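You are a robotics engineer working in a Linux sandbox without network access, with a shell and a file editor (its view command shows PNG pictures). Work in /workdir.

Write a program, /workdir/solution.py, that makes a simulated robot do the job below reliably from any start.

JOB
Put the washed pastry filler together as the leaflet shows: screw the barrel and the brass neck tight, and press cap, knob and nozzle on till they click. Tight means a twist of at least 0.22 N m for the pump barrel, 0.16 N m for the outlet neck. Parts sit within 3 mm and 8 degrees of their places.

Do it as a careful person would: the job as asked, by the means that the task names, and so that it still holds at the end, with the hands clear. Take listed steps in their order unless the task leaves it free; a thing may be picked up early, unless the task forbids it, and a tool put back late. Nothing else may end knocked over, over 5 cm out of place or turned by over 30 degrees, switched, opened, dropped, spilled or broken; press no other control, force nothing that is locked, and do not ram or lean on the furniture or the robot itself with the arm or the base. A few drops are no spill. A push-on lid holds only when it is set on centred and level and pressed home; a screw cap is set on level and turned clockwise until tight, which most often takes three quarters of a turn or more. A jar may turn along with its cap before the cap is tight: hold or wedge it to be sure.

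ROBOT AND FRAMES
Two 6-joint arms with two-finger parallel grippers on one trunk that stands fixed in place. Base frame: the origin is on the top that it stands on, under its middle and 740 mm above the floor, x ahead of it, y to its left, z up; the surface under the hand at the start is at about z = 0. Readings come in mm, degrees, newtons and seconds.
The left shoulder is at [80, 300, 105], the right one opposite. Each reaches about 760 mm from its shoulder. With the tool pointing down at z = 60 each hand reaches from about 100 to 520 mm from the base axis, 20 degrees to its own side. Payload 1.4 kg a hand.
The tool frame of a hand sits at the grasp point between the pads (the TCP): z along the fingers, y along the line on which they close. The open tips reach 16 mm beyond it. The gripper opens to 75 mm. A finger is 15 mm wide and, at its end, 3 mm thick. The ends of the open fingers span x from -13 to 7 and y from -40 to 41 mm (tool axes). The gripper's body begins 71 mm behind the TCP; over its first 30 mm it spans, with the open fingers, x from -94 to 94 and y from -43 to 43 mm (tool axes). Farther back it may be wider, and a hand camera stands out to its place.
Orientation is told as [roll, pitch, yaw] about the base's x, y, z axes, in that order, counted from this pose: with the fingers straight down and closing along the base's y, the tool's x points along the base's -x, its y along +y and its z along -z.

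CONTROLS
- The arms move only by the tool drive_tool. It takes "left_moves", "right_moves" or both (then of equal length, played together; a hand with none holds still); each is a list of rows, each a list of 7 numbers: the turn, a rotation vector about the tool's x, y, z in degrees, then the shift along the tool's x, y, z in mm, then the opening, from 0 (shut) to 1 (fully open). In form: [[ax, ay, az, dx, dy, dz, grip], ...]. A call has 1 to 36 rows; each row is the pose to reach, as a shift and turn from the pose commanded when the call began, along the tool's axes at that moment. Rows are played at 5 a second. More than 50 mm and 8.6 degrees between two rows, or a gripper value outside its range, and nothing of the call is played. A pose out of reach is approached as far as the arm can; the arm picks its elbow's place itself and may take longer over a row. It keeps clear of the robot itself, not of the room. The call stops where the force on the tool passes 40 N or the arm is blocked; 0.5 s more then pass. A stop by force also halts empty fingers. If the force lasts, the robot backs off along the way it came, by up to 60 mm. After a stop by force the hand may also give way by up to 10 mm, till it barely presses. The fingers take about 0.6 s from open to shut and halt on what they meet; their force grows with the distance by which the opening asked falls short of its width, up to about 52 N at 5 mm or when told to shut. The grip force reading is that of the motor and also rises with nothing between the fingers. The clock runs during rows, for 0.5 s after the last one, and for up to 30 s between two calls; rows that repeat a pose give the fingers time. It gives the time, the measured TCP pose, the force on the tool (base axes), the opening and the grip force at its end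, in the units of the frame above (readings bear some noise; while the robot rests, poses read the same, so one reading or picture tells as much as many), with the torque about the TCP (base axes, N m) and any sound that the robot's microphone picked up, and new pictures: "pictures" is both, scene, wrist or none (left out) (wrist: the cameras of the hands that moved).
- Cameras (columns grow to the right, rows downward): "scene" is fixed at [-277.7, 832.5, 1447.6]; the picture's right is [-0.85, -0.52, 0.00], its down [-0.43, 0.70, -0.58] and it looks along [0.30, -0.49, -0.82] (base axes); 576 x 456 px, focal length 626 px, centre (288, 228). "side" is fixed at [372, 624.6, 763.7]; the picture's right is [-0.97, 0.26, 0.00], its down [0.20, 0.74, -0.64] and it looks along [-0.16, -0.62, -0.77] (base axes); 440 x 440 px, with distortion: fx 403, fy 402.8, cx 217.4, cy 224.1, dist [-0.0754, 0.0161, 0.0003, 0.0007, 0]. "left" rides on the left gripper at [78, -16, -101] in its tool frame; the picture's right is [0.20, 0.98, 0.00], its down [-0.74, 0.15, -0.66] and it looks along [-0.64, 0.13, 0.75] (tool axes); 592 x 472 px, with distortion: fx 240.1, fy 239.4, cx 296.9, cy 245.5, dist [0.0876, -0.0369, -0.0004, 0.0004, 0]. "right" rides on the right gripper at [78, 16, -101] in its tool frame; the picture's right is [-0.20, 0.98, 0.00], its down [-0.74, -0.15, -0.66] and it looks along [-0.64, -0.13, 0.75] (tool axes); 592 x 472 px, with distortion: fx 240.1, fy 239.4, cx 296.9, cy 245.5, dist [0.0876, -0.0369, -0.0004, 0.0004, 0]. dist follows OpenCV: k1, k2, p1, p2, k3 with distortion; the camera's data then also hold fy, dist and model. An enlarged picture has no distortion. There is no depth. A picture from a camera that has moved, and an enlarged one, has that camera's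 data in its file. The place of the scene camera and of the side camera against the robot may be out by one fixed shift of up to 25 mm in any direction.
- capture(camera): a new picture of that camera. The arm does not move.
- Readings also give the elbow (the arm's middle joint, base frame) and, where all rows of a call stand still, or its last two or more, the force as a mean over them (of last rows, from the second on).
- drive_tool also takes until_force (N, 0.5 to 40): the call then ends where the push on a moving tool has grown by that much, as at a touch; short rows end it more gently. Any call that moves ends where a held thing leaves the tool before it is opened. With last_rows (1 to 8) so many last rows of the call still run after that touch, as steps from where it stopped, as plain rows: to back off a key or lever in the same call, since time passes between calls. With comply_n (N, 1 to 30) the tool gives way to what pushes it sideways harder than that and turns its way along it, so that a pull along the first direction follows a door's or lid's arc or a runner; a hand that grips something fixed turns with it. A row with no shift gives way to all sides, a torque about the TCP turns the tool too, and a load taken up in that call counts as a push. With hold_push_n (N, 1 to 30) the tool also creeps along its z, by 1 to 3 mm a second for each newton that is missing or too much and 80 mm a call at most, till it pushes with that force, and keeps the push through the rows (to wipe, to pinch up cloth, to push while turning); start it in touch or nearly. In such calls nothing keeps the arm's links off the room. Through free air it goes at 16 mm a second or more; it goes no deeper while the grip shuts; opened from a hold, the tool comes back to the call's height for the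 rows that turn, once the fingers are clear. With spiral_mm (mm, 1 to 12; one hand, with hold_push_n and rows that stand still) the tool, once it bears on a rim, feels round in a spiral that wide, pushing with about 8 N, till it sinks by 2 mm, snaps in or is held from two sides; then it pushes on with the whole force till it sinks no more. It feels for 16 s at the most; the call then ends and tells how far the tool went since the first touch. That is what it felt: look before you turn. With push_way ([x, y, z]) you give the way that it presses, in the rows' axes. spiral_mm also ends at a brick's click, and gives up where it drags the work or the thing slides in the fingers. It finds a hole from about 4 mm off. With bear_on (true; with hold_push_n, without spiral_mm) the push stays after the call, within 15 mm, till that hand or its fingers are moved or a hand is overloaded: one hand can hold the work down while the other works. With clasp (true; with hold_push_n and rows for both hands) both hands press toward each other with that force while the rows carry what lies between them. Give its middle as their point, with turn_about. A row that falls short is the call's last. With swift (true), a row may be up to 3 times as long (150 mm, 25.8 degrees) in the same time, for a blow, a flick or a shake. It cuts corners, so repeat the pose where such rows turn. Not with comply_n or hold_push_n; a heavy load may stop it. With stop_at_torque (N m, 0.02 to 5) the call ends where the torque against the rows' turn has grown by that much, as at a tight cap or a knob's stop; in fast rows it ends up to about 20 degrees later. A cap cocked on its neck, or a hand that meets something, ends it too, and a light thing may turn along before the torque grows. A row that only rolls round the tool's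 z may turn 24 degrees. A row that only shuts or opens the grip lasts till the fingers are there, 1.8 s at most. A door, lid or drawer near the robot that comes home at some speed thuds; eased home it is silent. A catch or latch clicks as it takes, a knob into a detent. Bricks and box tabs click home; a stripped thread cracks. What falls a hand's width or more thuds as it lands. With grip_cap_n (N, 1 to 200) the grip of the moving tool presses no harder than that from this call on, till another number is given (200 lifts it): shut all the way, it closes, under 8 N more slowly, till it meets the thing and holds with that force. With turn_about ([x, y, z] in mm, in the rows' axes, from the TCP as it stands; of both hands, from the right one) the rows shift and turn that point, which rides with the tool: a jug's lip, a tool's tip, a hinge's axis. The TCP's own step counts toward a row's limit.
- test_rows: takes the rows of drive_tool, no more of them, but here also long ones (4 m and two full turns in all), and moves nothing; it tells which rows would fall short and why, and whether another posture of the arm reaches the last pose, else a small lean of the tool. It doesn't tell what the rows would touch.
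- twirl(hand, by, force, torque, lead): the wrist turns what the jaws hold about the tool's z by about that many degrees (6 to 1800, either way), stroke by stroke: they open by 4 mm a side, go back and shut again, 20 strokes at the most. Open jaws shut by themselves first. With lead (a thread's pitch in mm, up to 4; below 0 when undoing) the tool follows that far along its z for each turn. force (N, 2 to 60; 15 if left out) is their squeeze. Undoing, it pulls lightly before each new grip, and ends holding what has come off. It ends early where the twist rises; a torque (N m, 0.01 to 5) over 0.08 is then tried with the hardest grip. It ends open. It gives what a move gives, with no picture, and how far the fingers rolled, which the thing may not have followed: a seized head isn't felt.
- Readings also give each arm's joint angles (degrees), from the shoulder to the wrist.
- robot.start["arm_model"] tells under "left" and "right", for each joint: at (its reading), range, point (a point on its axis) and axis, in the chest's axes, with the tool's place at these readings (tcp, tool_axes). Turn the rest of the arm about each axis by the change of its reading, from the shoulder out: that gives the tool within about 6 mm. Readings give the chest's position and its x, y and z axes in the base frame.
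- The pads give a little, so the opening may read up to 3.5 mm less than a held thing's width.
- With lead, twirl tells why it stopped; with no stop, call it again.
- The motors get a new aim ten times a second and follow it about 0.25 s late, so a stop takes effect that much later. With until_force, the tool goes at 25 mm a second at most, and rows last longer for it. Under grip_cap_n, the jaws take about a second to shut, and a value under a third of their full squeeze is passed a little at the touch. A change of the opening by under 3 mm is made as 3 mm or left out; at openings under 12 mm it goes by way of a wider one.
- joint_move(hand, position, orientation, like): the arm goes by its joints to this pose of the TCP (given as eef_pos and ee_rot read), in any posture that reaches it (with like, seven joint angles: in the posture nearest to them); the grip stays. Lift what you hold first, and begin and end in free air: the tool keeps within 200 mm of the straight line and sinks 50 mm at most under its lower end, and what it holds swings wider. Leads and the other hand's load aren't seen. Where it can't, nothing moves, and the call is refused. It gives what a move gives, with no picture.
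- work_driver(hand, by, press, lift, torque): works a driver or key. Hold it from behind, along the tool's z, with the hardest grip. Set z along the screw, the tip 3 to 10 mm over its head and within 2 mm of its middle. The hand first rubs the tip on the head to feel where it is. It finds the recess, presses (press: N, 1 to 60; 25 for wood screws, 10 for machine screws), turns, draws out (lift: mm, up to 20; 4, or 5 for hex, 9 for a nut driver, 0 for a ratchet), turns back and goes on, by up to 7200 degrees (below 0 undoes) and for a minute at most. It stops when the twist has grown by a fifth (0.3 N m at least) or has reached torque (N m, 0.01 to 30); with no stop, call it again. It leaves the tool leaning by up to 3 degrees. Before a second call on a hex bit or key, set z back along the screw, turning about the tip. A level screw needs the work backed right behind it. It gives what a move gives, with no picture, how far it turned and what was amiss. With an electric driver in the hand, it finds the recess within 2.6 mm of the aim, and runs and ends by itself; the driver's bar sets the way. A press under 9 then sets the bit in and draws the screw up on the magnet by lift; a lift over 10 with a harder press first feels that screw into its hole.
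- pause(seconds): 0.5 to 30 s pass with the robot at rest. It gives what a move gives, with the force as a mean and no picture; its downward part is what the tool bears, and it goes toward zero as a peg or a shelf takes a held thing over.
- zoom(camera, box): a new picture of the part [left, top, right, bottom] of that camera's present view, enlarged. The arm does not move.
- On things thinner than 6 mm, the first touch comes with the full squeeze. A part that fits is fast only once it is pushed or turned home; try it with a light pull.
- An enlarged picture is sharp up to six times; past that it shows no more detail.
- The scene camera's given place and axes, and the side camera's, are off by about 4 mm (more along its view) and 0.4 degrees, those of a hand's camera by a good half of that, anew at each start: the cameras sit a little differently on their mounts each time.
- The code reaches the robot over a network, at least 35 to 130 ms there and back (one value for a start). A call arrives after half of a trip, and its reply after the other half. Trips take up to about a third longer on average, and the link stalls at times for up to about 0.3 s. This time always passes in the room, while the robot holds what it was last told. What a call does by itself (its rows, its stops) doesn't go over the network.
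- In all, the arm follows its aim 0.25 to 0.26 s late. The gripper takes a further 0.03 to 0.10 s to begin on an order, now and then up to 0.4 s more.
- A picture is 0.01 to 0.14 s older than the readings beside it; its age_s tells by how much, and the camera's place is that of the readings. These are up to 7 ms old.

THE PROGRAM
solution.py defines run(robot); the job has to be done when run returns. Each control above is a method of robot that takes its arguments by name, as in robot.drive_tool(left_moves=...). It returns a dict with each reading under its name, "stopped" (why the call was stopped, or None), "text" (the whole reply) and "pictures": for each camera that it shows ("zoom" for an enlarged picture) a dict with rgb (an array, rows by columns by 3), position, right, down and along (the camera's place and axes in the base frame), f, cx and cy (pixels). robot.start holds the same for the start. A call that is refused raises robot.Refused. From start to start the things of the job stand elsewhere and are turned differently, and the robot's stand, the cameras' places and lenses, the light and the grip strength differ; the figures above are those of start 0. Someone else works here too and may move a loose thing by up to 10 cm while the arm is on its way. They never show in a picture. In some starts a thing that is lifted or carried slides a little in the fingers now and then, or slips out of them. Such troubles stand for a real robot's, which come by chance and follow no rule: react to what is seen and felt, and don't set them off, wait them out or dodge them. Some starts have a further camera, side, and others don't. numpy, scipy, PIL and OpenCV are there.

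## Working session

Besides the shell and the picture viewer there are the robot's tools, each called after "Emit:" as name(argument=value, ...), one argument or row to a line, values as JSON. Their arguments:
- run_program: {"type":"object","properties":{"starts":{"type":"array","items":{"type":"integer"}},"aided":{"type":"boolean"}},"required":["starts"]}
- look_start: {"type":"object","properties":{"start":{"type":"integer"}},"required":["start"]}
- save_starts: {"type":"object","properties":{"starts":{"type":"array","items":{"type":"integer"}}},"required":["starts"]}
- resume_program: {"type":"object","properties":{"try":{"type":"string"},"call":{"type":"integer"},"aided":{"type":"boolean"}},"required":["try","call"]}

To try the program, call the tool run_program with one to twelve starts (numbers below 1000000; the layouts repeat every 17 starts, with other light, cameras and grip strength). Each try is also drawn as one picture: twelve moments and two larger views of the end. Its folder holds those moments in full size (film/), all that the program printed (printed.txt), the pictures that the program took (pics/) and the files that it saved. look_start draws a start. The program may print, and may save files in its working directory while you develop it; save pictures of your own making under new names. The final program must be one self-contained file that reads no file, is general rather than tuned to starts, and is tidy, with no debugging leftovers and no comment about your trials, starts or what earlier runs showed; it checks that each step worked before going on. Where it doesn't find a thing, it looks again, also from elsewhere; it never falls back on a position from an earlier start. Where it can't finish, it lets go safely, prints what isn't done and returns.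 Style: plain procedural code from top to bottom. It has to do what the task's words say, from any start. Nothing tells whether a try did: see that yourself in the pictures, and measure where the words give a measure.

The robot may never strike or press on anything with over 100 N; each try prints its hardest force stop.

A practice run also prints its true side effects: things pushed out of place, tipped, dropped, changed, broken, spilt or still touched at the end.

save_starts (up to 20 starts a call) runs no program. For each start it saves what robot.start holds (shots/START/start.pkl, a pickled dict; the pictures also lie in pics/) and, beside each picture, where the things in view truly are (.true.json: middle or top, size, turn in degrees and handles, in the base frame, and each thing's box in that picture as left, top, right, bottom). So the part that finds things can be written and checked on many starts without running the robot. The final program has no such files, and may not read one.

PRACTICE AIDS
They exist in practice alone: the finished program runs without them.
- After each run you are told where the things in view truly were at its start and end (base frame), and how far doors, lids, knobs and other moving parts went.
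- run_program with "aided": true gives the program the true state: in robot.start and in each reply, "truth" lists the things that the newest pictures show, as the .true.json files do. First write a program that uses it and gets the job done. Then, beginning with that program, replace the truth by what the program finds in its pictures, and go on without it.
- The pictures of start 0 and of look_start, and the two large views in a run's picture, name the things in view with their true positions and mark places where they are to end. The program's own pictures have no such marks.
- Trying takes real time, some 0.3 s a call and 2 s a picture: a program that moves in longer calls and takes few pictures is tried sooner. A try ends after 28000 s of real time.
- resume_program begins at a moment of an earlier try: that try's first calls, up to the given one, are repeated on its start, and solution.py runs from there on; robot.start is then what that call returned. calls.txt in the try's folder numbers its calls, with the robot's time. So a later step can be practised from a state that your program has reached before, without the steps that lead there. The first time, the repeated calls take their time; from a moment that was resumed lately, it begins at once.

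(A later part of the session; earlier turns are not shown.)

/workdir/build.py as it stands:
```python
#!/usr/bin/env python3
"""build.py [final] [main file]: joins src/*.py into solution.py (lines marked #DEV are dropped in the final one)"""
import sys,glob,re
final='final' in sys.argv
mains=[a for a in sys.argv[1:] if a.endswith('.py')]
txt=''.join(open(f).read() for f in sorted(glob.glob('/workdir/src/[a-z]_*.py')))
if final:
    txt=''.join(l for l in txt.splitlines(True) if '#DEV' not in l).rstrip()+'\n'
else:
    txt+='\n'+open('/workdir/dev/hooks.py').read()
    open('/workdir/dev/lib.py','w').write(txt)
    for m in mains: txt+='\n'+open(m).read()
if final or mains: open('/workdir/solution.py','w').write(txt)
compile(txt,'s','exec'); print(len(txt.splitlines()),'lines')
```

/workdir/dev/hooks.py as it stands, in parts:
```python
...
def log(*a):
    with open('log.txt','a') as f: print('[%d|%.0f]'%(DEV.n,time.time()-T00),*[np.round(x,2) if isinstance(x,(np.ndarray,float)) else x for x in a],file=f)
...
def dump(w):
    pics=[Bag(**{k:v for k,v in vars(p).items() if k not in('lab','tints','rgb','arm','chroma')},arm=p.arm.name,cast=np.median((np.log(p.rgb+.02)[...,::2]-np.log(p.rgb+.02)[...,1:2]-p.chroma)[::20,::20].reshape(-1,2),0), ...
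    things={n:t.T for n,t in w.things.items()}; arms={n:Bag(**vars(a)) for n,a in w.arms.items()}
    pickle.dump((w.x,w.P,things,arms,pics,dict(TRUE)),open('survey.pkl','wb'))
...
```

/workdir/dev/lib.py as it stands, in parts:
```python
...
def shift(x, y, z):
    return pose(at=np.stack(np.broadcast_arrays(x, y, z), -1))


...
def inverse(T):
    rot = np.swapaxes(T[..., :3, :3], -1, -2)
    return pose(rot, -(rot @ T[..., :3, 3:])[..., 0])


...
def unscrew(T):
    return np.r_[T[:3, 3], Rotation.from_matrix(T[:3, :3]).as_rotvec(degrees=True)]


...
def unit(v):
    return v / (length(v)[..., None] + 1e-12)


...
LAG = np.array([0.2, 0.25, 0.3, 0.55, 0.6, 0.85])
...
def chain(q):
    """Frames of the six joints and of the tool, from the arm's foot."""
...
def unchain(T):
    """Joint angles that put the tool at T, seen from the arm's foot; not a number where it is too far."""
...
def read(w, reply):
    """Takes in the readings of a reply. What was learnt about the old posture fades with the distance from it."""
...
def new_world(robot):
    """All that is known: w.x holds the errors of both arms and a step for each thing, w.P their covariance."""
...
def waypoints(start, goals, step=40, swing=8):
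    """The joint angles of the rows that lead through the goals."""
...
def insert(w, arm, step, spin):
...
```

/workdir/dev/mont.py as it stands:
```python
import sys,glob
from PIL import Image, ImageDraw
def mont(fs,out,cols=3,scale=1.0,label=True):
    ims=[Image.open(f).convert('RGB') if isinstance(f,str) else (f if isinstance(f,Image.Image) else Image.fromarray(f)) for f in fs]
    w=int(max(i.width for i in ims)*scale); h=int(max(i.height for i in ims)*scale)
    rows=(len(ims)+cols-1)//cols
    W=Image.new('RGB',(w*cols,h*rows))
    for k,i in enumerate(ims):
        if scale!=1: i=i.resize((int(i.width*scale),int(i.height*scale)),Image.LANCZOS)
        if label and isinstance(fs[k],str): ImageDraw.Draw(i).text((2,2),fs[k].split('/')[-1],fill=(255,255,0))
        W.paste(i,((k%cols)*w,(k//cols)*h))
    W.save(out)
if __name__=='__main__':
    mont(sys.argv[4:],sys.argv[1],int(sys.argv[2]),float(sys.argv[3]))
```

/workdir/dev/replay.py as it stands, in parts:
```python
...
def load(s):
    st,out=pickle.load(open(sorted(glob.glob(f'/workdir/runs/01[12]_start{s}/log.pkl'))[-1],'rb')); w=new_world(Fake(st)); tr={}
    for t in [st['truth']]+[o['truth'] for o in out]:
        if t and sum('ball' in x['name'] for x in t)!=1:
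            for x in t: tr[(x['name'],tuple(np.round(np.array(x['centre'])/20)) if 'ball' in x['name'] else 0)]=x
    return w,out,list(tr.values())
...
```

```bash
cd /workdir/runs/014_start3; cut -c1-210 log.txt | grep -v reach | head -120
```

```text
[24|31] pin left [('base', np.float64(0.77))]
[26|35] pin left [('hopper board', np.float64(0.55)), ('pump board', np.float64(0.44))]
[29|42] pin right [('base', np.float64(0.71))]
[31|45] pin right [('pump board', np.float64(0.59))]
[61|105] base 0 [ 0.  -0.   1.1] tilt 0/0
[61|105] hopper board 0 [0.  0.7 0.8] tilt 0/0
[61|105] pump board 0 [ 0.1 -0.4  0.9] tilt 0/0
[61|105] leaflet 0 [0.2 0.6 0.5] tilt 0/0
[61|105] stand 0 None
[61|105] collar 0.68 [-1.1 -0.3 -0. ] tilt 18/18
[61|105] gasket 0.74 [-0.1  0.9 -0.7] tilt 3/0
[61|105] knob 0.73 [-0.7 -0.6 -0.7] tilt 5/0
[61|105] cage 0.73 [ 0.8  1.2 -0.1] tilt 0/0
[61|105] neck 0.62 [ 0.   0.  -0.6] tilt 89/90
[61|105] cover 0.83 [0.1 0.1 0.3] tilt 0/0
[61|105] hopper 0.56 [0.2 0.9 0.2] tilt 0/0
[61|105] cap 0.66 [-0.5 -0.5  0.1] tilt 25/25
[61|105] barrel 0.54 [ 0.8  0.8 -0.2] tilt 92/90
[61|105] nozzle 0.81 [-0.7 -1.   1.9] tilt 89/90
[61|105] piston 0.58 [ 0.1  0.4 -0.9] tilt 0/0
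[61|105] ball 0.65 [-0.   0.6  1.9] tilt 1/0
[61|105] ball 2 0.35 [ 1.8  1.2 -7.9] tilt 1/0
[61|105] == CP 61 ball 
[66|124] inspect ball 0 0.55 [-1.   2.3 -0.6] tilt 1/0
[66|125] plan ball left lean 0 G [-1.  0. 19.] first 19.1 last 5.03 onward 5.03 0
[69|129]   see ball (np.float64(0.69), 1, np.float64(0.1), array([-0.7, -0.1,  0.8,  0. ,  0. ,  0. ])) ['hopper board'] [-0.9  1.7  0.1] tilt 1/0
[73|133]   see ball (np.float64(0.67), 1, np.float64(0.6), array([-0.3,  0.2,  1. ,  0. , -0. ,  0. ])) ['hopper board'] [-0.9  1.3  1. ] tilt 1/0
[76|136]   close ball [-1.02 -0.18 -1.3   0.   -0.63 -0.2 ]
[77|138]   gap 14.8 16
[79|141]   see ball (np.float64(0.56), np.float64(0.72), np.float64(0.1), array([-0.3,  0.1,  0.5,  0.1,  0.2, -0. ])) ['hopper board'] [-1.  -0.7  1.3] tilt 1/1
[84|147]   see ball (np.float64(0.7), np.float64(0.74), np.float64(0.3), array([-0.5,  0. ,  0.1,  0. ,  0.2,  0. ])) ['base'] [-1.4 -1.2  1.8] tilt 0/1
[84|147]   over seat [ 0.13 -0.55 -1.24  0.19 -0.16  0.47]
[88|151]   see ball (np.float64(0.68), np.float64(0.76), np.float64(0.1), array([-0.2,  0. , -0. ,  0. , -0. ,  0. ])) ['base'] [-1.2 -1.4  1.3] tilt 0/2
[88|151]   over seat [ 2.34 -0.73  1.2  -0.18 -0.4   0.01]
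[92|155]   down 50 [ 2.09 -0.94  2.07] [-5.7  2.4 -1.2] [-1.  -0.9  1.1] tilt 1/2
[93|156]   down 50 [-1.67  0.3  -1.64] [ 0.6 -0.8  2.8] [ 0.7 -1.8  1.4] tilt 0/2
[94|158]   true {'name': 'valve ball', 'centre': [345.0, 94.0, 55.0], 'size': [16.0, 16.0, 16.0], 'yaw': -121.0, 'tilt': 2, 'foot_top_z': [47.0, 63.0]} [{'name': 'valve ball', 'centre': [345.0, 94.0, 55.0], 'si
[98|163]   see ball (np.float64(0.26), 1, np.float64(0.3), array([ 0.2,  0.2,  0.6,  0. ,  0. , -0. ])) ['base', 'hopper board'] [-0.   0.   1.1] tilt 0/13
[98|163]   true {'name': 'valve ball', 'centre': [345.0, 93.0, 27.0], 'size': [16.0, 16.0, 16.0], 'yaw': -121.0, 'tilt': 13, 'foot_top_z': [17.0, 37.0]} [{'name': 'valve ball', 'centre': [345.0, 93.0, 27.0], 's
[98|163] == CP 98 ball 2 
[102|168] inspect ball 2 0 0.5 [-0.5  2.3 -3.5] tilt 1/0
[102|169] plan ball 2 left lean -10 G [-2.89  0.   18.66] first 19.56 last 8.77 onward 8.77 0
[105|172]   see ball 2 (np.float64(0.68), np.float64(0.97), np.float64(0.4), array([ 1.1,  0.7,  0.5,  0. ,  0. , -0. ])) ['hopper board'] [-1.2  3.4 -3.1] tilt 1/0
[109|176]   see ball 2 (np.float64(0.63), np.float64(0.91), np.float64(0.8), array([ 0.2, -0.1,  0.5,  0. ,  0. , -0. ])) ['hopper board'] [-1.2  3.4 -2.6] tilt 1/0
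[112|179]   close ball 2 [-0.04  2.07 -1.04 -0.12  0.21 -0.06]
[113|181]   gap 14.8 16
[115|183]   see ball 2 (np.float64(0.4), np.float64(0.74), np.float64(0.2), array([ 0.5,  0. ,  0.8,  0. , -0.4,  0. ])) ['hopper board'] [-0.4  2.3 -3. ] tilt 1/0
[120|190]   see ball 2 (np.float64(0.57), np.float64(0.71), np.float64(0.1), array([-0.4,  0. ,  0.1, -0. ,  0.1, -0. ])) ['base'] [ 0.8  1.6 -2.6] tilt 0/1
[120|190]   over seat [ 1.   -1.6   1.29 -0.17 -0.08  0.12]
[124|194]   see ball 2 (np.float64(0.65), np.float64(0.72), np.float64(0.1), array([-0.2,  0.1,  0.4,  0.1, -0. ,  0. ])) ['base'] [ 0.6  0.6 -1.5] tilt 0/1
[124|194]   over seat [-0.63  0.06 -2.62  0.13  0.34 -0.09]
[128|199]   down 50 [-0.67  0.01 -1.47] [-0.8  0.6  1.3] [ 0.9  0.3 -2.4] tilt 0/1
[129|200]   down 50 [ 1.27  0.56 -1.05] [ 5.6 -7.5  2.9] [ 0.4  1.2 -0.9] tilt 0/1
[130|201]   true {'name': 'valve ball', 'centre': [345.0, 93.0, 27.0], 'size': [16.0, 16.0, 16.0], 'yaw': -121.0, 'tilt': 13, 'foot_top_z': [17.0, 37.0]} [{'name': 'valve ball', 'centre': [345.0, 93.0, 27.0], '
[135|218]   see ball 2 (np.float64(0.23), 1, np.float64(0.3), array([0.1, 0.2, 0.3, 0. , 0. , 0. ])) ['base', 'pump board'] [-0.   0.   1.1] tilt 0/17
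[135|219]   true {'name': 'valve ball', 'centre': [345.0, 93.0, 27.0], 'size': [16.0, 16.0, 16.0], 'yaw': -121.0, 'tilt': 13, 'foot_top_z': [17.0, 37.0]} [{'name': 'valve ball', 'centre': [345.0, 93.0, 27.0], '
[135|219] == CP 135 cage 
[140|228] inspect cage 0 0.7 [-0.7  1.3 -0. ] tilt 1/0
[140|229] plan cage left lean 0 G [-1.  0. 45.] first 10.36 last 4.58 onward 4.58 0
[143|233]   see cage (np.float64(0.71), np.float64(0.9), np.float64(0.1), array([-0.1,  0.6,  0.1,  0.8, -0.7,  1.3])) ['hopper board'] [-0.4  1.   0. ] tilt 1/0
[147|237]   see cage (np.float64(0.69), np.float64(0.9), np.float64(2.0), array([-0.5, -0. , -0. ,  0.3, -0.2, -0.1])) ['hopper board'] [-0.2  1.   0.2] tilt 1/0
[150|240]   close cage [-0.86  2.35  0.57 -0.45  0.35 -0.56]
[151|242]   gap 3.1 4
[153|245]   see cage (np.float64(0.78), np.float64(0.63), np.float64(0.4), array([-0.1,  0.3,  0.7,  0.3,  1.2,  0.5])) ['hopper board'] [-0.7  0.1  0.2] tilt 1/1
[158|256]   see cage (np.float64(0.68), np.float64(0.62), np.float64(0.3), array([-0.2, -0.1, -0. , -0.2,  0.7,  0.3])) ['base', 'hopper board'] [0.2 0.8 0.8] tilt 1/0
[158|256]   over seat [ 1.15 -0.84 -0.28 -0.48  0.39  0.8 ]
[160|258]   see cage (np.float64(0.66), np.float64(0.62), np.float64(0.2), array([ 0.1, -0.1,  0.1, -0.3, -0.1,  0.1])) ['base', 'hopper board'] [0.6 0.4 0.6] tilt 0/0
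[160|258]   over seat [ 0.2   0.61 -0.48  0.09 -0.22 -0.51]
[164|264]   down 44 [-1.81  2.11  4.72] [ 4.2 -2.6 13.4] [-0.1  1.2 -1.2] tilt 0/0
[165|267] STOP drive_tool stopped in row 9 (left hand): the force on the tool changed by as much as was asked; the commanded pose now lies on the row's line, as far along as the tool got
[165|267]   down 26 [-2.97  2.23 22.94] [-1.3  1.4 12.9] [-0.1  0.2 -0.9] tilt 1/1
[166|268]   true {'name': 'valve cage', 'centre': [342.0, 95.0, 73.0], 'size': [24.0, 24.0, 46.0], 'yaw': -31.0, 'tilt': 1, 'foot_top_z': [50.0, 96.0]} 
[170|273]   see cage (np.float64(0.19), np.float64(0.81), np.float64(5.6), array([-0.4,  1.5, -0.3,  1.2,  0.1,  4.5])) ['base', 'hopper board'] [ -3.   -9.  -18.9] tilt 0/38
[170|273]   true {'name': 'valve cage', 'centre': [354.0, 90.0, 64.0], 'size': [24.0, 24.0, 46.0], 'yaw': -25.0, 'tilt': 38, 'foot_top_z': [38.0, 91.0]} 
[170|273] == CP 170 gasket 
[174|279] inspect gasket 0 0.83 [-1.1  1.2 -1.3] tilt 0/0
[174|280] plan gasket left lean 0 G [-1.   0.  17.4] first 17.04 last 6.09 onward 6.09 0
[177|285]   see gasket (np.float64(0.88), np.float64(0.87), np.float64(0.4), array([-0.5, -0.6,  0.9, -0.5,  0.1, -0. ])) ['hopper board'] [-0.5  0.7 -0.4] tilt 0/0
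[181|291]   see gasket (np.float64(0.89), np.float64(0.87), np.float64(3.1), array([ 1. ,  0.2,  0.1, -0. , -0.1,  0. ])) ['hopper board'] [-0.6  1.  -0.4] tilt 0/0
[184|296]   close gasket [ 1.08  0.76  0.41 -0.14  0.01 -0.4 ]
[185|299]   gap 38.2 39
[187|305]   see gasket (np.float64(0.82), np.float64(0.9), np.float64(0.1), array([ 0.2,  0. ,  0.1, -0.6, -0.2,  0. ])) ['base', 'hopper board'] [-0.5  0.1 -0.4] tilt 1/0
[191|319]   see gasket (np.float64(0.85), np.float64(0.9), np.float64(0.1), array([ 0.1,  0.1,  0.2,  0.3, -0.1, -0. ])) ['base'] [-0.2  0.1  1.4] tilt 0/0
[191|319]   over seat [-0.03 -0.17 -0.23  0.16 -0.3   0.23]
[195|326]   see gasket (np.float64(0.84), np.float64(0.9), np.float64(0.0), array([ 0. ,  0.1,  0.1,  0.1,  0. , -0. ])) ['base'] [-0.3  0.1  0.8] tilt 0/0
[195|326]   over seat [-0.3   0.7   2.18  0.11  0.15  0.03]
[199|337]   down 51.5 [ 0.09 -0.02  0.88] [ 0.6 -0.6  2.8] [0.1 0.1 1. ] tilt 0/0
[200|339]   down 51.5 [ 0.25 -0.2   0.55] [-4.5  4.7  0.2] [0.2 0.2 0.7] tilt 0/0
[201|341]   true {'name': 'gasket', 'centre': [345.0, 3.0, 54.0], 'size': [39.0, 39.0, 5.0], 'yaw': 73.0, 'tilt': 0, 'foot_top_z': [51.0, 56.0]} 
[205|349]   see gasket (np.float64(0.65), np.float64(0.87), np.float64(0.2), array([ 0. ,  0.1,  0.1, -0.1, -0.2, -0. ])) ['base', 'gasket'] [ 0.3 -0.4  0.8] tilt 1/0
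[205|349]   true {'name': 'gasket', 'centre': [345.0, 3.0, 37.0], 'size': [39.0, 39.0, 5.0], 'yaw': 73.0, 'tilt': 0, 'foot_top_z': [34.0, 39.0]} 
[205|349] == CP 205 barrel 
[210|363] inspect barrel 0 0.53 [ 0.   0.3 -0.1] tilt 90/90
[210|370] plan barrel left lean -66 G [-10.46   0.    65.56] first 32.14 last inf onward 30.58 7
[214|388]   see barrel (np.float64(0.44), np.float64(0.89), np.float64(0.3), array([-0.3,  0.7, -0.3, -0.5, -0.1,  0. ])) ['pump board'] [-0.7 -0.4  0.2] tilt 90/90
[218|398] == CP 218 barrel 
[223|414] inspect barrel 0 0.44 [-2.1  1.5 -8.2] tilt 79/74
[223|422] plan barrel left lean -122 G [-8.8   0.   55.32] first 12.08 last inf onward 37.71 47
[227|444]   see barrel (np.float64(0.21), np.float64(0.8), np.float64(3.2), array([-0.4, -0.2,  3.6, -0. ,  2.5,  0. ])) ['base', 'pump board'] [-2.1  1.5 -8.2] tilt 79/74
[227|444] == CP 227 barrel 
[232|465] inspect barrel 0 0.4 [-1.2  0.3 -9.9] tilt 84/74
[232|474] plan barrel right lean -114 G [-9.64  0.   56.61] first 16.06 last inf onward 37.62 47
[235|490]   see barrel (np.float64(0.19), np.float64(0.97), np.float64(10.5), array([ 3.6, -0.5,  5.9,  1.7, -6.7,  0. ])) ['pump board'] [-1.2  0.3 -9.9] tilt 84/74
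[235|490] == CP 235 barrel 
[239|500] inspect barrel 0 0.41 [ -0.9   1.3 -10.5] tilt 80/74
[239|508] plan barrel left lean -114 G [-9.64  0.   56.61] first 14.51 last inf onward 37.33 47
[243|536]   see barrel (np.float64(0.23), np.float64(0.76), np.float64(2.7), array([-3. ,  2.5,  1.9,  1.4,  5.5,  0. ])) ['pump board'] [ -0.9   1.3 -10.5] tilt 80/74
[243|536] == CP 243 barrel 
[248|555] inspect barrel 0 0.4 [ -0.8   1.3 -10.7] tilt 80/74
[248|562] plan barrel left lean -114 G [-9.64  0.   56.61] first 14.81 last inf onward 37.32 47
[252|588]   see barrel (np.float64(0.23), np.float64(0.7), np.float64(5.5), array([ 3.9,  3.1, -1.6,  0.3, -6.9,  0. ])) ['base', 'pump board'] [ -0.8   1.4 -10.7] tilt 80/74
[252|588] == CP 252 barrel 
[257|609] inspect barrel 0 0.39 [ -1.    0.6 -11. ] tilt 96/74
[257|617] plan barrel left lean 58 G [ 8.8   0.   21.68] first 18.3 last inf onward 37.67 47
[261|645]   see barrel (np.float64(0.16), np.float64(0.96), np.float64(2.1), array([-1.9,  1.6, -2.3,  2.3,  0.7, -0. ])) ['pump board'] [ -1.    0.7 -11. ] tilt 96/74
[261|645] == CP 261 barrel end
```

```bash
cd /workdir/runs/014_start3; grep reach log.txt | awk '{$2="";print}' | sed 's/|[0-9]*\]//; s/  */ /g' | paste - - - - | cut -c1-200; sed -n '160,165p' calls.txt | cut -c1-600
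```

```text
[70 [-0.56 -0.42 -1.15]	[71 [0.41 0.22 1.09]	[72 [ 1.17 0.31 -0.43]	[74 [-1.82 0.04 -0.15]
[75 [ 0.55 -0.42 -0.82]	[76 [ 0.97 -0.35 1.3 ]	[81 [0.15 4.54 0.18]	[82 [ 0.1 -2.86 -0.11]
[83 [ 0.7 1.39 -0.87]	[85 [ 0.62 -0.2 0.83]	[86 [-0.61 0.43 -0.58]	[87 [ 1.86 -1.99 1.07]
[89 [-1.9 1.37 -1.37]	[90 [ 2.37 -1.41 2.12]	[91 [-2.54 1.22 -2.61]	[106 [ 0.79 0.83 -1.67]
[107 [-0.37 -1.27 0.76]	[108 [-1.74 0.37 -0.01]	[110 [ 1.05 0.41 -0.73]	[111 [-0.16 -1.07 -0.4 ]
[112 [-0.09 2.08 1.01]	[117 [1.39 0.95 0.52]	[118 [ 0.15 0.41 -2.75]	[119 [-0.41 -1.88 2.56]
[121 [-0.07 2.08 -2.82]	[122 [-0.27 -1.1 2.67]	[123 [ 0.44 0.99 -2.65]	[125 [ 1.19 0.77 -0.58]
[126 [-0.71 -0.25 0.37]	[127 [ 0.31 -0.59 2.84]	[144 [-0.64 -0.97 -1.73]	[145 [2.03 1.39 0.98]
[146 [-0.74 -1.62 0.01]	[148 [-0.81 0.85 -0.73]	[149 [ 1.7 -0.91 0.73]	[150 [-2.13 1.32 -0.55]
[155 [ 1.73 1.86 -0.34]	[156 [-2.13 -0.67 -1.65]	[157 [ 0.76 -0.22 0.59]	[159 [ 0.14 -0.22 -0.5 ]
[161 [0.31 0.56 0.38]	[162 [ 0.12 -1.39 1.1 ]	[163 [-0.76 1.49 -0.63]	[178 [ 0.16 1.16 -0.8 ]
[179 [-0.03 -0.93 -0.16]	[180 [-0.14 0.7 -0.25]	[182 [0.18 1.02 0.73]	[183 [-0.03 -2.4 -0.18]
[184 [ 1.16 0.64 -0.41]	[189 [ 0.56 0.75 -0.4 ]	[190 [-0.3 -0.09 -0.51]	[192 [ 0.57 -0.48 -0.5 ]
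[193 [-0.08 0.5 -1.32]	[194 [-0.02 -0.65 1.95]	[196 [ 0.09 0.66 -0.94]	[197 [-0.47 0.09 -0.4 ]
[198 [ 0.14 0.58 -0.29]	[215 [ 0.07 5.69 -2.38]	[216 [-0.6 -2.14 -0.57]	[217 [ 1.88 -0.79 4.49]
160 241.3 s zoom
161 242.5 s drive_tool
162 243.6 s drive_tool
163 244.6 s drive_tool
164 246.4 s drive_tool
165 248.8 s drive_tool
```

```bash
cd /workdir/runs/014_start3; python3 /workdir/dev/mont.py /tmp/m.png 3 0.8 ov/098_ball.jpg ov/160_cage.jpg ov/166_in.jpg ov/205_gasket.jpg ov/210_barrel_i1.jpg ov/214_barrel.jpg
```

```text
(no output)
```

View /tmp/m.png

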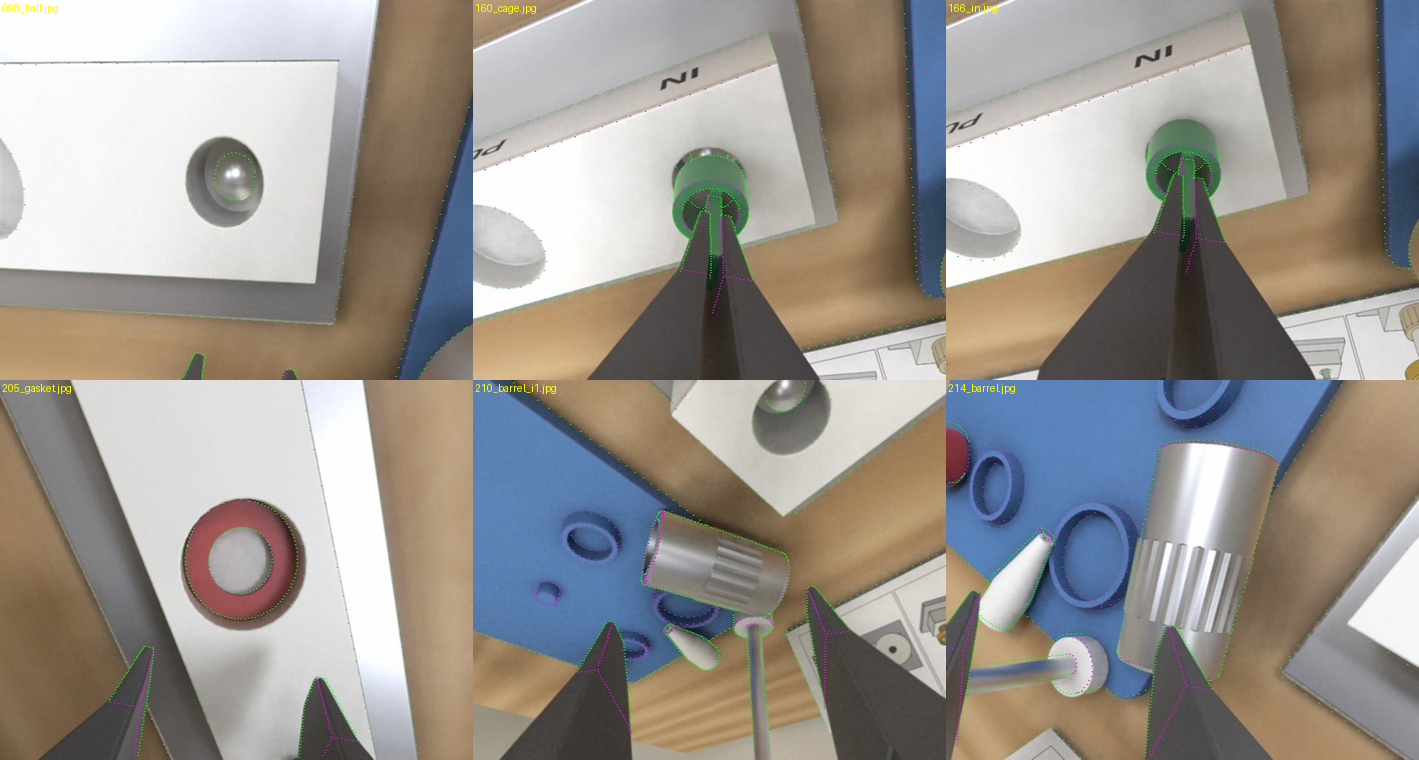

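```bash
cd /workdir; ls exp runs/007_start3 runs/008_start0 runs/009_start0 runs/010_start0; cat exp/e2.py | head -60; head -c 1500 runs/008_start0/printed.txt
```

```text
exp:
e1.py
e2.py
e3.py
e4.py
e5.py
e6.py

runs/007_start3:
calls.txt
film
film.png
pics
printed.txt
solution.py

runs/008_start0:
calls.txt
film
film.png
log.pkl
pics
printed.txt
solution.py

runs/009_start0:
calls.txt
film
film.png
log.txt
pics
printed.txt
solution.py

runs/010_start0:
calls.txt
film
film.png
log.pkl
log.txt
pics
printed.txt
solution.py
def run(robot):
    w=new_world(robot); arm=w.arms['right']; f=open('log.txt','w'); out=[]
    aim=[chain(arm.q)[-1]]
    def go(Ts,tag,g=0,**k):
        rows=[[*map(float,np.roll(unscrew(inverse(aim[0])@T),3)),g] for T in Ts+[Ts[-1]]*3]
        r=read(w,robot.drive_tool(right_moves=rows,**k)); aim[0]=Ts[-1]
        T=chain(arm.q)[-1]; out.append((tag,arm.q,unchain(aim[0]),r))
        print(tag,T[:3,3]+arm.foot[:3,3],'e',T[:3,3]-aim[0][:3,3],'dq',arm.q-unchain(aim[0]),'F',arm.force,r['right_ft_torque'],r['stopped'] or '',file=f,flush=True)
        return r
    def line(d,n): return [shift(*(np.array(d)*(i+1)/n))@aim[0] for i in range(n)]
    def rot(ax,a,n): return [aim[0]@turn(ax,a*(i+1)/n) for i in range(n)]
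    go(line([-60,-190,0],8),'move'); go(line([0,0,-100],5),'down')
    for k in range(2):
        for i in range(6): go(line([0,0,-5],2),'down')
        for d in ([4,0,0],[4,0,0],[-8,0,0],[-4,0,0],[-4,0,0],[8,0,0],[0,4,0],[0,4,0],[0,-8,0],[0,-4,0],[0,-4,0],[0,8,0]): go(line(d,2),'side')
        for ax in (0,1,2):
            for a in (3,-6,3): go(rot(ax,a,2),'rot')
        go(line([0,0,30],3),'up')
        if k==0: go(rot(1,30,5),'tilt'); go(line([0,0,-4],1),'d')
    pickle.dump(out,open('log.pkl','wb'))
[0, 1, 0] (np.float64(0.9996185539980346), array([  2.11219552,  -0.26046967, 103.05675898,  83.3083314 ,
       162.1167999 ,  28.5919915 ]))
[1, 0, 0] (np.float64(0.9995544404523621), array([-22.45655597,  11.24557227,  87.59844248,  63.41021923,
       160.48445004, -84.7565541 ]))
[-1, 0, 0] (np.float64(0.9998904479066082), array([-39.59839245, -13.48572074,  92.54728894,  83.63567998,
       156.69777804,  81.98191225]))
[0, -1, 0] (np.float64(0.8958729873081344), array([  2.2656053 , -10.42181649, 118.88276033, -58.97974538,
       168.06755112,  67.46179751]))
[0, 0, 1] (np.float64(0.5317552013795512), array([-24.96888033, -15.39170745, 117.85175412, -59.93465952,
       156.29311747, -80.93801652]))
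```

```bash
cd /workdir; cat exp/e3.py | head -30; cut -c1-150 runs/009_start0/log.txt | head -30; python3 - <<'E'
import pickle
d=pickle.load(open('/workdir/runs/010_start0/log.pkl','rb')); print(type(d),len(d)); 
for x in d[3]: 
    if isinstance(x,dict): print(x['text'])
E
```

```text
def pixels(lens, d):
    x,y=d[...,0]/d[...,2],d[...,1]/d[...,2]
    k1,k2,p1,p2,k3=lens['dist']; r2=x*x+y*y; s=1+r2*(k1+r2*(k2+r2*k3))
    return np.stack([lens['cx']+lens['f']*x*s,lens['cy']+lens['fy']*y*s],-1)
def view(w,arm,target,dist,floor):
    a,b,c,d=np.meshgrid(np.arange(0,360,15),[0,12,24,36,48],np.arange(0,360,15),[dist,dist*1.15]); a,b,c,d=[v.ravel() for v in (a,b,c,d)]
    C=shift(*target)@turn(2,a)@turn(1,b)@shift(0,0,d)@turn(0,180)@turn(2,c)@turn(0,-26)
    T=C@inverse(arm.mount); q=joints_for(w,arm,T)
    P=carry(T,[[0,40,16],[0,-40,16],[-94,60,-50],[-94,-60,-50],[94,0,-90]])
    ok=(joint_room(q)>3)&(P[...,2].min(1)>floor)&(P[...,0].max(1)<470)&(P[...,1]*np.sign(arm.foot[1,3])>-60).all(1)&(np.hypot(P[...,0],P[...,1]).min(1)>150)
    cost=np.where(ok,b+(d-dist)*.2+.1*length(q-arm.q)+.3*np.abs(q[:,4]),1e9)
    return q[cost.argmin()] if ok.any() else None
def run(robot):
    w=new_world(robot); out=[]; tr={t['name']:t for t in robot.start['truth']}
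    def snap(arm,tag,box=None):
        r=robot.capture(camera=arm.name) if box is None else robot.zoom(camera=arm.name,box=box)
        p=list(r['pictures'].values())[0]; p['rgb']=cv2.imencode('.png',p['rgb'])[1]
        out.append(dict(arm=arm.name,tag=tag,q=arm.q.copy(),way=arm.way.copy(),gap=arm.gap,pic=p,truth=r.get('truth')))
    b=tr['pastry filler base']; B=shift(*b['centre'][:2],0)@turn(2,b['yaw'])
    park={h:np.array([s*55,-25,95,70,0,0.]) for h,s in (('left',1),('right',-1))}
    for h,arm in w.arms.items():
        drive(w,arm,[joints_for(w,arm,shift(0,0,50)@tool_pose(w,arm)),np.array([0,-25,95,70,0,0.])])
        for sw in (-25,25):
            drive(w,arm,[np.array([sw*(1 if h=='left' else -1),-25,90,85,0,0.])]); snap(arm,'first')
        drive(w,arm,[park[h]])
    for h,arm in w.arms.items():
        s=-1 if h=='left' else 1
        for x,y in ((270,0),(350,-110),(350,90),(150,90),(150,-110),(0,0),(-150,0)):
            t=carry(B,[s*x,y,15]); q=view(w,arm,t,330,180)
            if q is None: print('no view',h,x,y); continue
move [ 338.2 -486.2  130.1] e [-1.1  0.4 -0.7] dq [ 0.16 -0.35  0.69 -0.46  0.62  0.97] F [-5.4  2.1 -2.1] 2.2 
down [ 336.1 -486.8   83.1] e [-3.2 -0.2  2.3] dq [-0.16 -0.16 -0.2   0.83  0.38  0.35] F [1.  0.3 2. ] 3.6 
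zero [ 336.5 -487.1   81.9] e [-2.8 -0.5  1.1] dq [-0.15 -0.15  0.04  0.44  0.42  0.35] F [ 1.05 -0.24  1.72] 4.4 
zero [ 336.5 -487.    81.9] e [-2.8 -0.4  1.1] dq [-0.13 -0.16  0.06  0.43  0.42  0.37] F [ 1.04 -0.43  1.49] 5.2 
zero [ 336.5 -487.    81.9] e [-2.8 -0.4  1.1] dq [-0.13 -0.16  0.06  0.43  0.42  0.37] F [ 0.88 -0.38  0.95] 5.9 
zero [ 336.4 -487.    81.8] e [-2.9 -0.4  1. ] dq [-0.14 -0.18  0.11  0.4   0.42  0.36] F [ 1.08 -0.14  1.3 ] 6.7 
zero [ 336.4 -487.    81.8] e [-2.9 -0.4  1. ] dq [-0.18 -0.13  0.04  0.47  0.34  0.32] F [0.83 0.   1.27] 7.5 
zero [ 336.4 -487.    81.7] e [-2.9 -0.4  0.9] dq [-0.18 -0.13  0.06  0.45  0.34  0.32] F [ 0.45 -0.1   0.73] 8.2 
updown1 [ 335.  -485.4   82.9] e [-4.3  1.2  2.1] dq [-0.03 -0.11 -0.15  1.17  0.41  0.37] F [ 1.5 -0.2  1.7] 9.4 
updown1 [ 333.8 -485.2   80.8] e [-5.5  1.4 -0. ] dq [-0.12 -0.18  0.45  0.78  0.37  0.28] F [ 2.3 -1.4  1.1] 10.6 
updown1 [ 334.7 -485.9   82.4] e [-4.6  0.7  1.6] dq [-0.15 -0.18  0.04  0.96  0.36  0.26] F [1.3 0.5 0.8] 11.8 
updown1 [ 334.9 -485.6   82.8] e [-4.4  1.   2. ] dq [-0.08 -0.19 -0.03  1.05  0.36  0.22] F [ 0.1 -0.5  0.9] 12.9 
updown1 [ 336.2 -486.9   83.4] e [-3.1 -0.3  2.6] dq [-0.14  0.07 -0.56  1.18  0.4   0.26] F [-0.7  1.7  1.6] 14.1 
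updown2 [ 337.3 -486.2   81.3] e [-2.   0.4  0.5] dq [ 0.03 -0.06  0.05  0.39  0.34  0.23] F [ 1.2 -0.8  1.5] 16.2 
updown2 [ 337.  -486.8   82. ] e [-2.3 -0.2  1.2] dq [-0.1  -0.05 -0.12  0.55  0.34  0.3 ] F [ 0.9 -1.1  2.4] 18.4 
updown2 [ 338.3 -486.7   83.5] e [-1.  -0.1  2.7] dq [ 0.05  0.01 -0.56  0.8   0.37  0.26] F [-0.7  0.4  1.5] 20.6 
updown2 [ 337.6 -486.2   82.2] e [-1.7  0.4  1.4] dq [ 0.05 -0.02 -0.2   0.61  0.34  0.25] F [ 1.3 -0.2  2. ] 22.7 
updown2 [ 337.6 -487.    81.6] e [-1.7 -0.4  0.8] dq [-0.07  0.09 -0.23  0.52  0.34  0.23] F [-0.1  0.   1.2] 24.9 
y+ [ 338.2 -486.5   81.9] e [-1.1 -0.9  1.1] dq [-0.08  0.25 -0.52  0.65  0.33  0.12] F [ 1.1 -1.2  1.4] 25.7 
y+ [ 337.5 -485.3   80.9] e [-1.8 -0.7  0.1] dq [-0.11  0.24 -0.25  0.54  0.3  -0.01] F [ 2.8 -2.8  1.1] 26.4 
y+ [ 337.9 -484.3   80.8] e [-1.4 -0.7  0. ] dq [-0.06  0.3  -0.32  0.54  0.3  -0.16] F [ 1.8 -1.9  0.9] 27.2 
y+ [ 337.1 -483.    80.2] e [-2.2 -0.4 -0.6] dq [-0.07  0.34 -0.2   0.61  0.31 -0.17] F [ 4.  -4.1  1.9] 28.0 
y+ [ 337.8 -482.4   80.2] e [-1.5 -0.8 -0.6] dq [-0.05  0.51 -0.43  0.67  0.31 -0.35] F [ 2.7 -1.6 -0.5] 28.7 
y+ [ 337.8 -482.3   80.5] e [-1.5 -1.7 -0.3] dq [-0.16  0.47 -0.46  0.61  0.34 -0.46] F [ 5.4 -2.5  0.6] 29.5 
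y+ [ 338.1 -480.8   80.6] e [-1.2 -1.2 -0.2] dq [-0.06  0.46 -0.48  0.63  0.34 -0.46] F [ 4.3 -3.7  0.5] 30.3 
y+ [ 337.3 -479.8   80. ] e [-2.  -1.2 -0.8] dq [-0.14  0.45 -0.3   0.61  0.3  -0.54] F [ 5.1 -2.9  0.2] 31.0 
y- [ 337.4 -480.    80. ] e [-1.9 -0.4 -0.8] dq [-0.03  0.39 -0.22  0.58  0.3  -0.33] F [ 0.  -0.1 -1.8] 31.8 
y- [ 337.3 -481.4   80.4] e [-2.  -0.8 -0.4] dq [-0.09  0.28 -0.18  0.51  0.34 -0.29] F [-1.2  1.1 -1.3] 32.6 
y- [ 337.8 -481.6   80.8] e [-1.5  0.  -0. ] dq [ 0.04  0.2  -0.17  0.5   0.29 -0.16] F [-0.8  0.9 -2. ] 33.3 
y- [ 337.9 -482.    80.8] e [-1.4  0.6  0. ] dq [ 0.15  0.11 -0.05  0.41  0.38  0.06] F [ 0.4  0.5 -0.4] 34.1 
<class 'list'> 60
time_s: 8.1
left_eef_pos: [399.7, 296.7, 123.6]
left_ee_rot: [-0.4, -0.5, 0.6]
left_force: [0.5, -0.2, -0.3]
left_mean force: [0.03, -0.47, 0.06]
left_ft_torque: [-0.01, 0.0, 0.0]
left_finger_gap: 75.0
left_grip_force: 0.1
left_joint angles: [0.2, 24.6, 0.0, 74.8, 80.1, 89.6, 0.8]
left_elbow: [190.1, 298.8, 345.0]
right_eef_pos: [337.6, -487.6, 22.9]
right_ee_rot: [0.3, -0.1, -0.7]
right_force: [0.0, -0.1, 1.5]
right_mean force: [-0.57, -0.23, 1.7]
right_ft_torque: [-0.02, 0.02, -0.03]
right_finger_gap: 0.0
right_grip_force: 38.4
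right_joint angles: [-30.4, 25.5, 0.0, 96.7, 57.8, 89.7, -29.8]
right_elbow: [175.0, -368.0, 342.9]
right joints allow a turn about the tool's z of: [150.0, -90.0]
chest position: [-0.0, -0.0, 105.1]
chest axes: [[1.0, 0.0, 0.0], [0.0, 1.0, 0.0], [0.0, 0.0, 1.0]]
```

```bash
cd /workdir; export OMP_NUM_THREADS=1 OPENBLAS_NUM_THREADS=1; cat > exp/e7.py <<'E'
def run(robot):
    w=new_world(robot); arm=w.arms['right']; out=[]; rng=np.random.default_rng(1)
    aim=[arm.q.copy()]
    def go(qs,tag):
        o=inverse(chain(aim[0])[-1]); rows=[[*np.roll(unscrew(o@T),3).tolist(),0.3] for T in chain(np.array(qs))[-1]]
        r=read(w,robot.drive_tool(right_moves=rows)); aim[0]=np.array(qs[-1])
        out.append((tag,np.array(qs),arm.q.copy(),np.array(r['right_joint angles']),arm.force,r['stopped']))
    def cart(q,d): return unchain(shift(*d)@chain(q)[-1])
    for P in (np.array([-50,20,85,72,0,-30.]),np.array([-60,5,118,22,15,20.])):
        go(waypoints(aim[0],[P])+[P],'far')
        for k in range(12):
            for mode in ('fast','slow','dither','dither2'):
                s=cart(P,unit(rng.normal(size=3))*12); go([(aim[0]+s)/2,s,s],'away')
                if mode=='fast': qs=[(s+P)/2,P,P]
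                elif mode=='slow': qs=[s+(P-s)*f for f in (.3,.55,.7,.8,.87,.92,.96,1,1)]
                elif mode=='dither': qs=[(s+P)/2,P]+[P+LAG*a for a in (2,-1.7,1.4,-1.1,.8,-.5,.2,0,0)]
                else: qs=[(s+P)/2,P]+[P+LAG*a for a in np.repeat((1.6,-1.3,1,-.7,.4,0),2)]
                go(qs,mode)
                if mode in('slow','fast'):
                    for j in range(2): go([aim[0]+(P-arm.q)*.8]*2,mode+'fix%d'%j)
    pickle.dump(out,open('log.pkl','wb'))
E
python3 build.py exp/e7.py
```

```text
1518 lines
```

Emit:
run_program(
  starts=[1],
)

```text
start 1: the program ran to its end; ended at 439 s after 290 calls; force stops 0; side effects: none; picture: runs/015_start1/film.png
truly, at the start (base frame, mm): valve ball middle [268.0, 396.0, 27.0], turned -83.0 degrees; valve ball middle [262.0, 446.0, 27.0], turned -83.0 degrees; valve cage middle [314.0, 524.0, 35.0], turned -98.0 degrees; hopper middle [417.0, 450.0, 56.0], turned -83.0 degrees; hopper cover middle [419.0, 563.0, 27.0], turned 132.0 degrees; gasket middle [326.0, 413.0, 23.0], turned -83.0 degrees; piston middle [387.0, -120.0, 70.0], turned -32.0 degrees; drip collar middle [224.0, -101.0, 19.0], turned -13.0 degrees; pump barrel middle [379.0, 74.0, 20.0], turned 90.0 degrees; barrel cap middle [187.0, -180.0, 8.0], turned 83.0 degrees; plunger knob middle [224.0, -25.0, 25.0], turned -18.0 degrees; outlet neck middle [326.0, 47.0, 27.0], turned -4.0 degrees; nozzle middle [375.0, -67.0, 21.0], turned -21.0 degrees; hopper board middle [344.0, 476.0, 12.0], turned -83.0 degrees; pump board middle [340.0, -55.0, 11.0], turned -90.0 degrees; pastry filler base middle [345.0, 215.0, 25.0], turned -90.0 degrees
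truly, at the end (base frame, mm): valve ball middle [268.0, 396.0, 27.0], turned -83.0 degrees; valve ball middle [262.0, 446.0, 27.0], turned -83.0 degrees; valve cage middle [314.0, 524.0, 35.0], turned -98.0 degrees; hopper middle [417.0, 450.0, 56.0], turned -83.0 degrees; hopper cover middle [419.0, 563.0, 27.0], turned 132.0 degrees; gasket middle [326.0, 413.0, 23.0], turned -83.0 degrees; piston middle [387.0, -120.0, 70.0], turned -32.0 degrees; drip collar middle [224.0, -101.0, 19.0], turned -13.0 degrees; pump barrel middle [379.0, 74.0, 20.0], turned 90.0 degrees; barrel cap middle [187.0, -180.0, 8.0], turned 83.0 degrees; plunger knob middle [224.0, -25.0, 25.0], turned -18.0 degrees; outlet neck middle [326.0, 47.0, 27.0], turned -4.0 degrees; nozzle middle [375.0, -67.0, 21.0], turned -21.0 degrees; hopper board middle [344.0, 476.0, 12.0], turned -83.0 degrees; pastry filler base middle [345.0, 215.0, 25.0], turned -90.0 degrees
```

```bash
cd /workdir; export OMP_NUM_THREADS=1 OPENBLAS_NUM_THREADS=1; cat > /tmp/t20.py <<'E'
import sys; sys.path.insert(0,'/workdir/dev')
from lib import *
out=pickle.load(open('/workdir/runs/015_start1/log.pkl','rb'))
for half,P in zip((out[:145],out[145:]),(np.array([-50,20,85,72,0,-30.]),np.array([-60,5,118,22,15,20.]))):
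    for mode in ('fast','fastfix0','fastfix1','slow','slowfix0','slowfix1','dither','dither2'):
        o=[x for x in half if x[0]==mode]
        dq=np.array([x[2]-P for x in o]); e=np.array([chain(x[2])[-1][:3,3]-chain(P)[-1][:3,3] for x in o])
        print('%-9s'%mode,'e mean',e.mean(0),'sd',e.std(0),'dq mean',dq.mean(0),'sd',dq.std(0))
for x in out[1:26]: print('%-9s'%x[0],'aim',x[1][-1]-out[0][1][-1],'q-aim',x[2]-x[1][-1])
E
python3 /tmp/t20.py
```

```text
fast      e mean [ 0.27 -0.47 -0.36] sd [0.83 1.2  1.02] dq mean [ 0.02  0.17 -0.14  0.02  0.06 -0.  ] sd [0.11 0.29 0.26 0.37 0.12 0.36]
fastfix0  e mean [-0.37 -0.32 -0.21] sd [0.48 0.52 0.53] dq mean [-0.05  0.03  0.01 -0.    0.03 -0.14] sd [0.04 0.06 0.13 0.11 0.07 0.12]
fastfix1  e mean [-0.3  -0.05 -0.08] sd [0.48 0.48 0.27] dq mean [-0.02 -0.03  0.06 -0.02  0.02 -0.09] sd [0.07 0.13 0.17 0.09 0.05 0.13]
slow      e mean [ 0.06 -0.75  0.02] sd [0.86 0.92 1.13] dq mean [-0.03  0.1  -0.13  0.    0.05 -0.16] sd [0.08 0.27 0.21 0.35 0.09 0.3 ]
slowfix0  e mean [-0.02 -0.56  0.13] sd [0.59 0.48 0.36] dq mean [-0.05  0.09 -0.15  0.06  0.01 -0.1 ] sd [0.06 0.14 0.17 0.18 0.07 0.17]
slowfix1  e mean [-0.11 -0.33  0.02] sd [0.42 0.36 0.68] dq mean [-0.04  0.05 -0.07  0.04  0.01 -0.06] sd [0.08 0.13 0.21 0.21 0.07 0.16]
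dither    e mean [-0.2  -0.39 -0.1 ] sd [0.6  0.45 0.53] dq mean [-0.01  0.14 -0.15  0.11  0.11 -0.05] sd [0.09 0.1  0.19 0.16 0.05 0.12]
dither2   e mean [ 0.05 -0.45  0.05] sd [0.55 0.47 0.47] dq mean [-0.01  0.2  -0.27  0.19  0.05 -0.08] sd [0.07 0.06 0.16 0.12 0.06 0.1 ]
fast      e mean [ 0.39 -0.94 -0.95] sd [0.81 1.37 1.3 ] dq mean [-0.07  0.32 -0.16 -0.12 -0.17 -0.26] sd [0.12 0.17 0.25 0.53 0.24 0.32]
fastfix0  e mean [ 0.22 -0.29 -0.13] sd [0.52 0.85 0.56] dq mean [-0.03  0.04  0.01 -0.12 -0.11 -0.12] sd [0.08 0.1  0.16 0.21 0.13 0.19]
fastfix1  e mean [-0.    0.16 -0.03] sd [0.62 0.76 0.86] dq mean [ 0.01  0.   -0.02  0.06  0.01  0.03] sd [0.1  0.11 0.23 0.2  0.17 0.13]
slow      e mean [-0.03 -0.27 -0.86] sd [0.81 1.06 0.95] dq mean [-0.05  0.12  0.07 -0.17 -0.05  0.06] sd [0.07 0.25 0.24 0.44 0.21 0.3 ]
slowfix0  e mean [-0.11 -0.33  0.04] sd [0.57 0.72 0.57] dq mean [-0.06  0.05 -0.07  0.02 -0.07 -0.03] sd [0.06 0.09 0.13 0.22 0.16 0.22]
slowfix1  e mean [ 0.46 -0.08  0.06] sd [0.92 0.74 0.59] dq mean [ 0.06  0.06 -0.07  0.02  0.01  0.01] sd [0.1  0.12 0.19 0.18 0.11 0.16]
dither    e mean [-0.5  -0.28 -0.79] sd [0.58 1.07 0.9 ] dq mean [-0.09  0.12  0.02 -0.07 -0.03 -0.11] sd [0.04 0.08 0.16 0.2  0.05 0.08]
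dither2   e mean [ 0.05 -0.37 -0.51] sd [0.62 0.5  0.46] dq mean [-0.04  0.16 -0.08 -0.01 -0.08 -0.14] sd [0.1  0.09 0.09 0.16 0.11 0.1 ]
away      aim [ 1.59 -1.16  0.62  0.55  0.08  1.59] q-aim [ 0.08  0.55 -0.48 -0.13  0.28 -0.49]
fast      aim [0. 0. 0. 0. 0. 0.] q-aim [ 0.25 -0.25  0.08  0.43  0.39  0.47]
fastfix0  aim [-0.2   0.2  -0.06 -0.34 -0.32 -0.38] q-aim [ 0.14 -0.16  0.02  0.46  0.5   0.35]
fastfix1  aim [-0.16  0.17 -0.02 -0.44 -0.46 -0.36] q-aim [ 0.08 -0.17  0.04  0.46  0.59  0.31]
away      aim [-0.49 -2.55  2.67 -0.12 -0.03 -0.49] q-aim [ 0.33  0.48 -0.32  0.04  0.26  0.45]
slow      aim [0. 0. 0. 0. 0. 0.] q-aim [-0.03  0.13 -0.36  0.08  0.25 -0.1 ]
slowfix0  aim [ 0.03 -0.11  0.29 -0.06 -0.2   0.08] q-aim [-0.04  0.16 -0.56  0.09  0.32 -0.15]
slowfix1  aim [ 0.04 -0.15  0.51 -0.09 -0.3   0.14] q-aim [ 0.04  0.22 -0.7   0.11  0.46 -0.23]
away      aim [-0.08 -2.5   2.2   0.3  -0.   -0.08] q-aim [ 0.11  0.88 -0.95  0.2   0.19  0.04]
dither    aim [0. 0. 0. 0. 0. 0.] q-aim [ 0.02  0.23 -0.21  0.15  0.1   0.04]
away      aim [ 0.73  0.76 -3.43  2.68  0.04  0.73] q-aim [-0.01  0.06 -0.16 -0.17  0.05 -0.37]
dither2   aim [0. 0. 0. 0. 0. 0.] q-aim [ 0.04  0.25 -0.29  0.25  0.01 -0.13]
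away      aim [-1.42 -0.98  2.79 -1.81 -0.07 -1.42] q-aim [ 0.12  0.51 -0.51  0.75  0.13  0.53]
fast      aim [0. 0. 0. 0. 0. 0.] q-aim [-0.08  0.13 -0.17 -0.24  0.05 -0.44]
fastfix0  aim [ 0.06 -0.11  0.13  0.19 -0.04  0.35] q-aim [-0.14  0.17 -0.17 -0.36  0.05 -0.69]
fastfix1  aim [ 0.13 -0.16  0.16  0.33 -0.05  0.62] q-aim [-0.02  0.19 -0.14 -0.3   0.09 -0.69]
away      aim [ 1.34  1.52 -0.89 -0.63  0.07  1.34] q-aim [-0.1  -0.01 -0.17  0.54 -0.06 -0.58]
slow      aim [0. 0. 0. 0. 0. 0.] q-aim [ 0.06  0.39 -0.2  -0.19  0.02  0.4 ]
slowfix0  aim [-0.05 -0.31  0.16  0.15 -0.02 -0.32] q-aim [-0.02  0.14 -0.09 -0.37 -0.03  0.59]
slowfix1  aim [ 0.   -0.17  0.1   0.32  0.02 -0.54] q-aim [-0.07  0.07 -0.1  -0.22 -0.04  0.2 ]
away      aim [-1.76 -0.98  1.29 -0.31 -0.09 -1.76] q-aim [ 0.09  0.29 -0.08  0.32  0.1   0.21]
dither    aim [0. 0. 0. 0. 0. 0.] q-aim [ 0.06  0.03  0.22  0.01  0.15 -0.01]
away      aim [ 0.72 -1.94  0.96  0.99  0.04  0.72] q-aim [ 0.    0.01  0.07 -0.44  0.   -0.36]
dither2   aim [0. 0. 0. 0. 0. 0.] q-aim [ 0.09  0.16 -0.19  0.29  0.15  0.11]
away      aim [-1.87 -0.2   0.41 -0.21 -0.1  -1.87] q-aim [ 0.18  0.22 -0.5   0.48  0.27  0.6 ]
```

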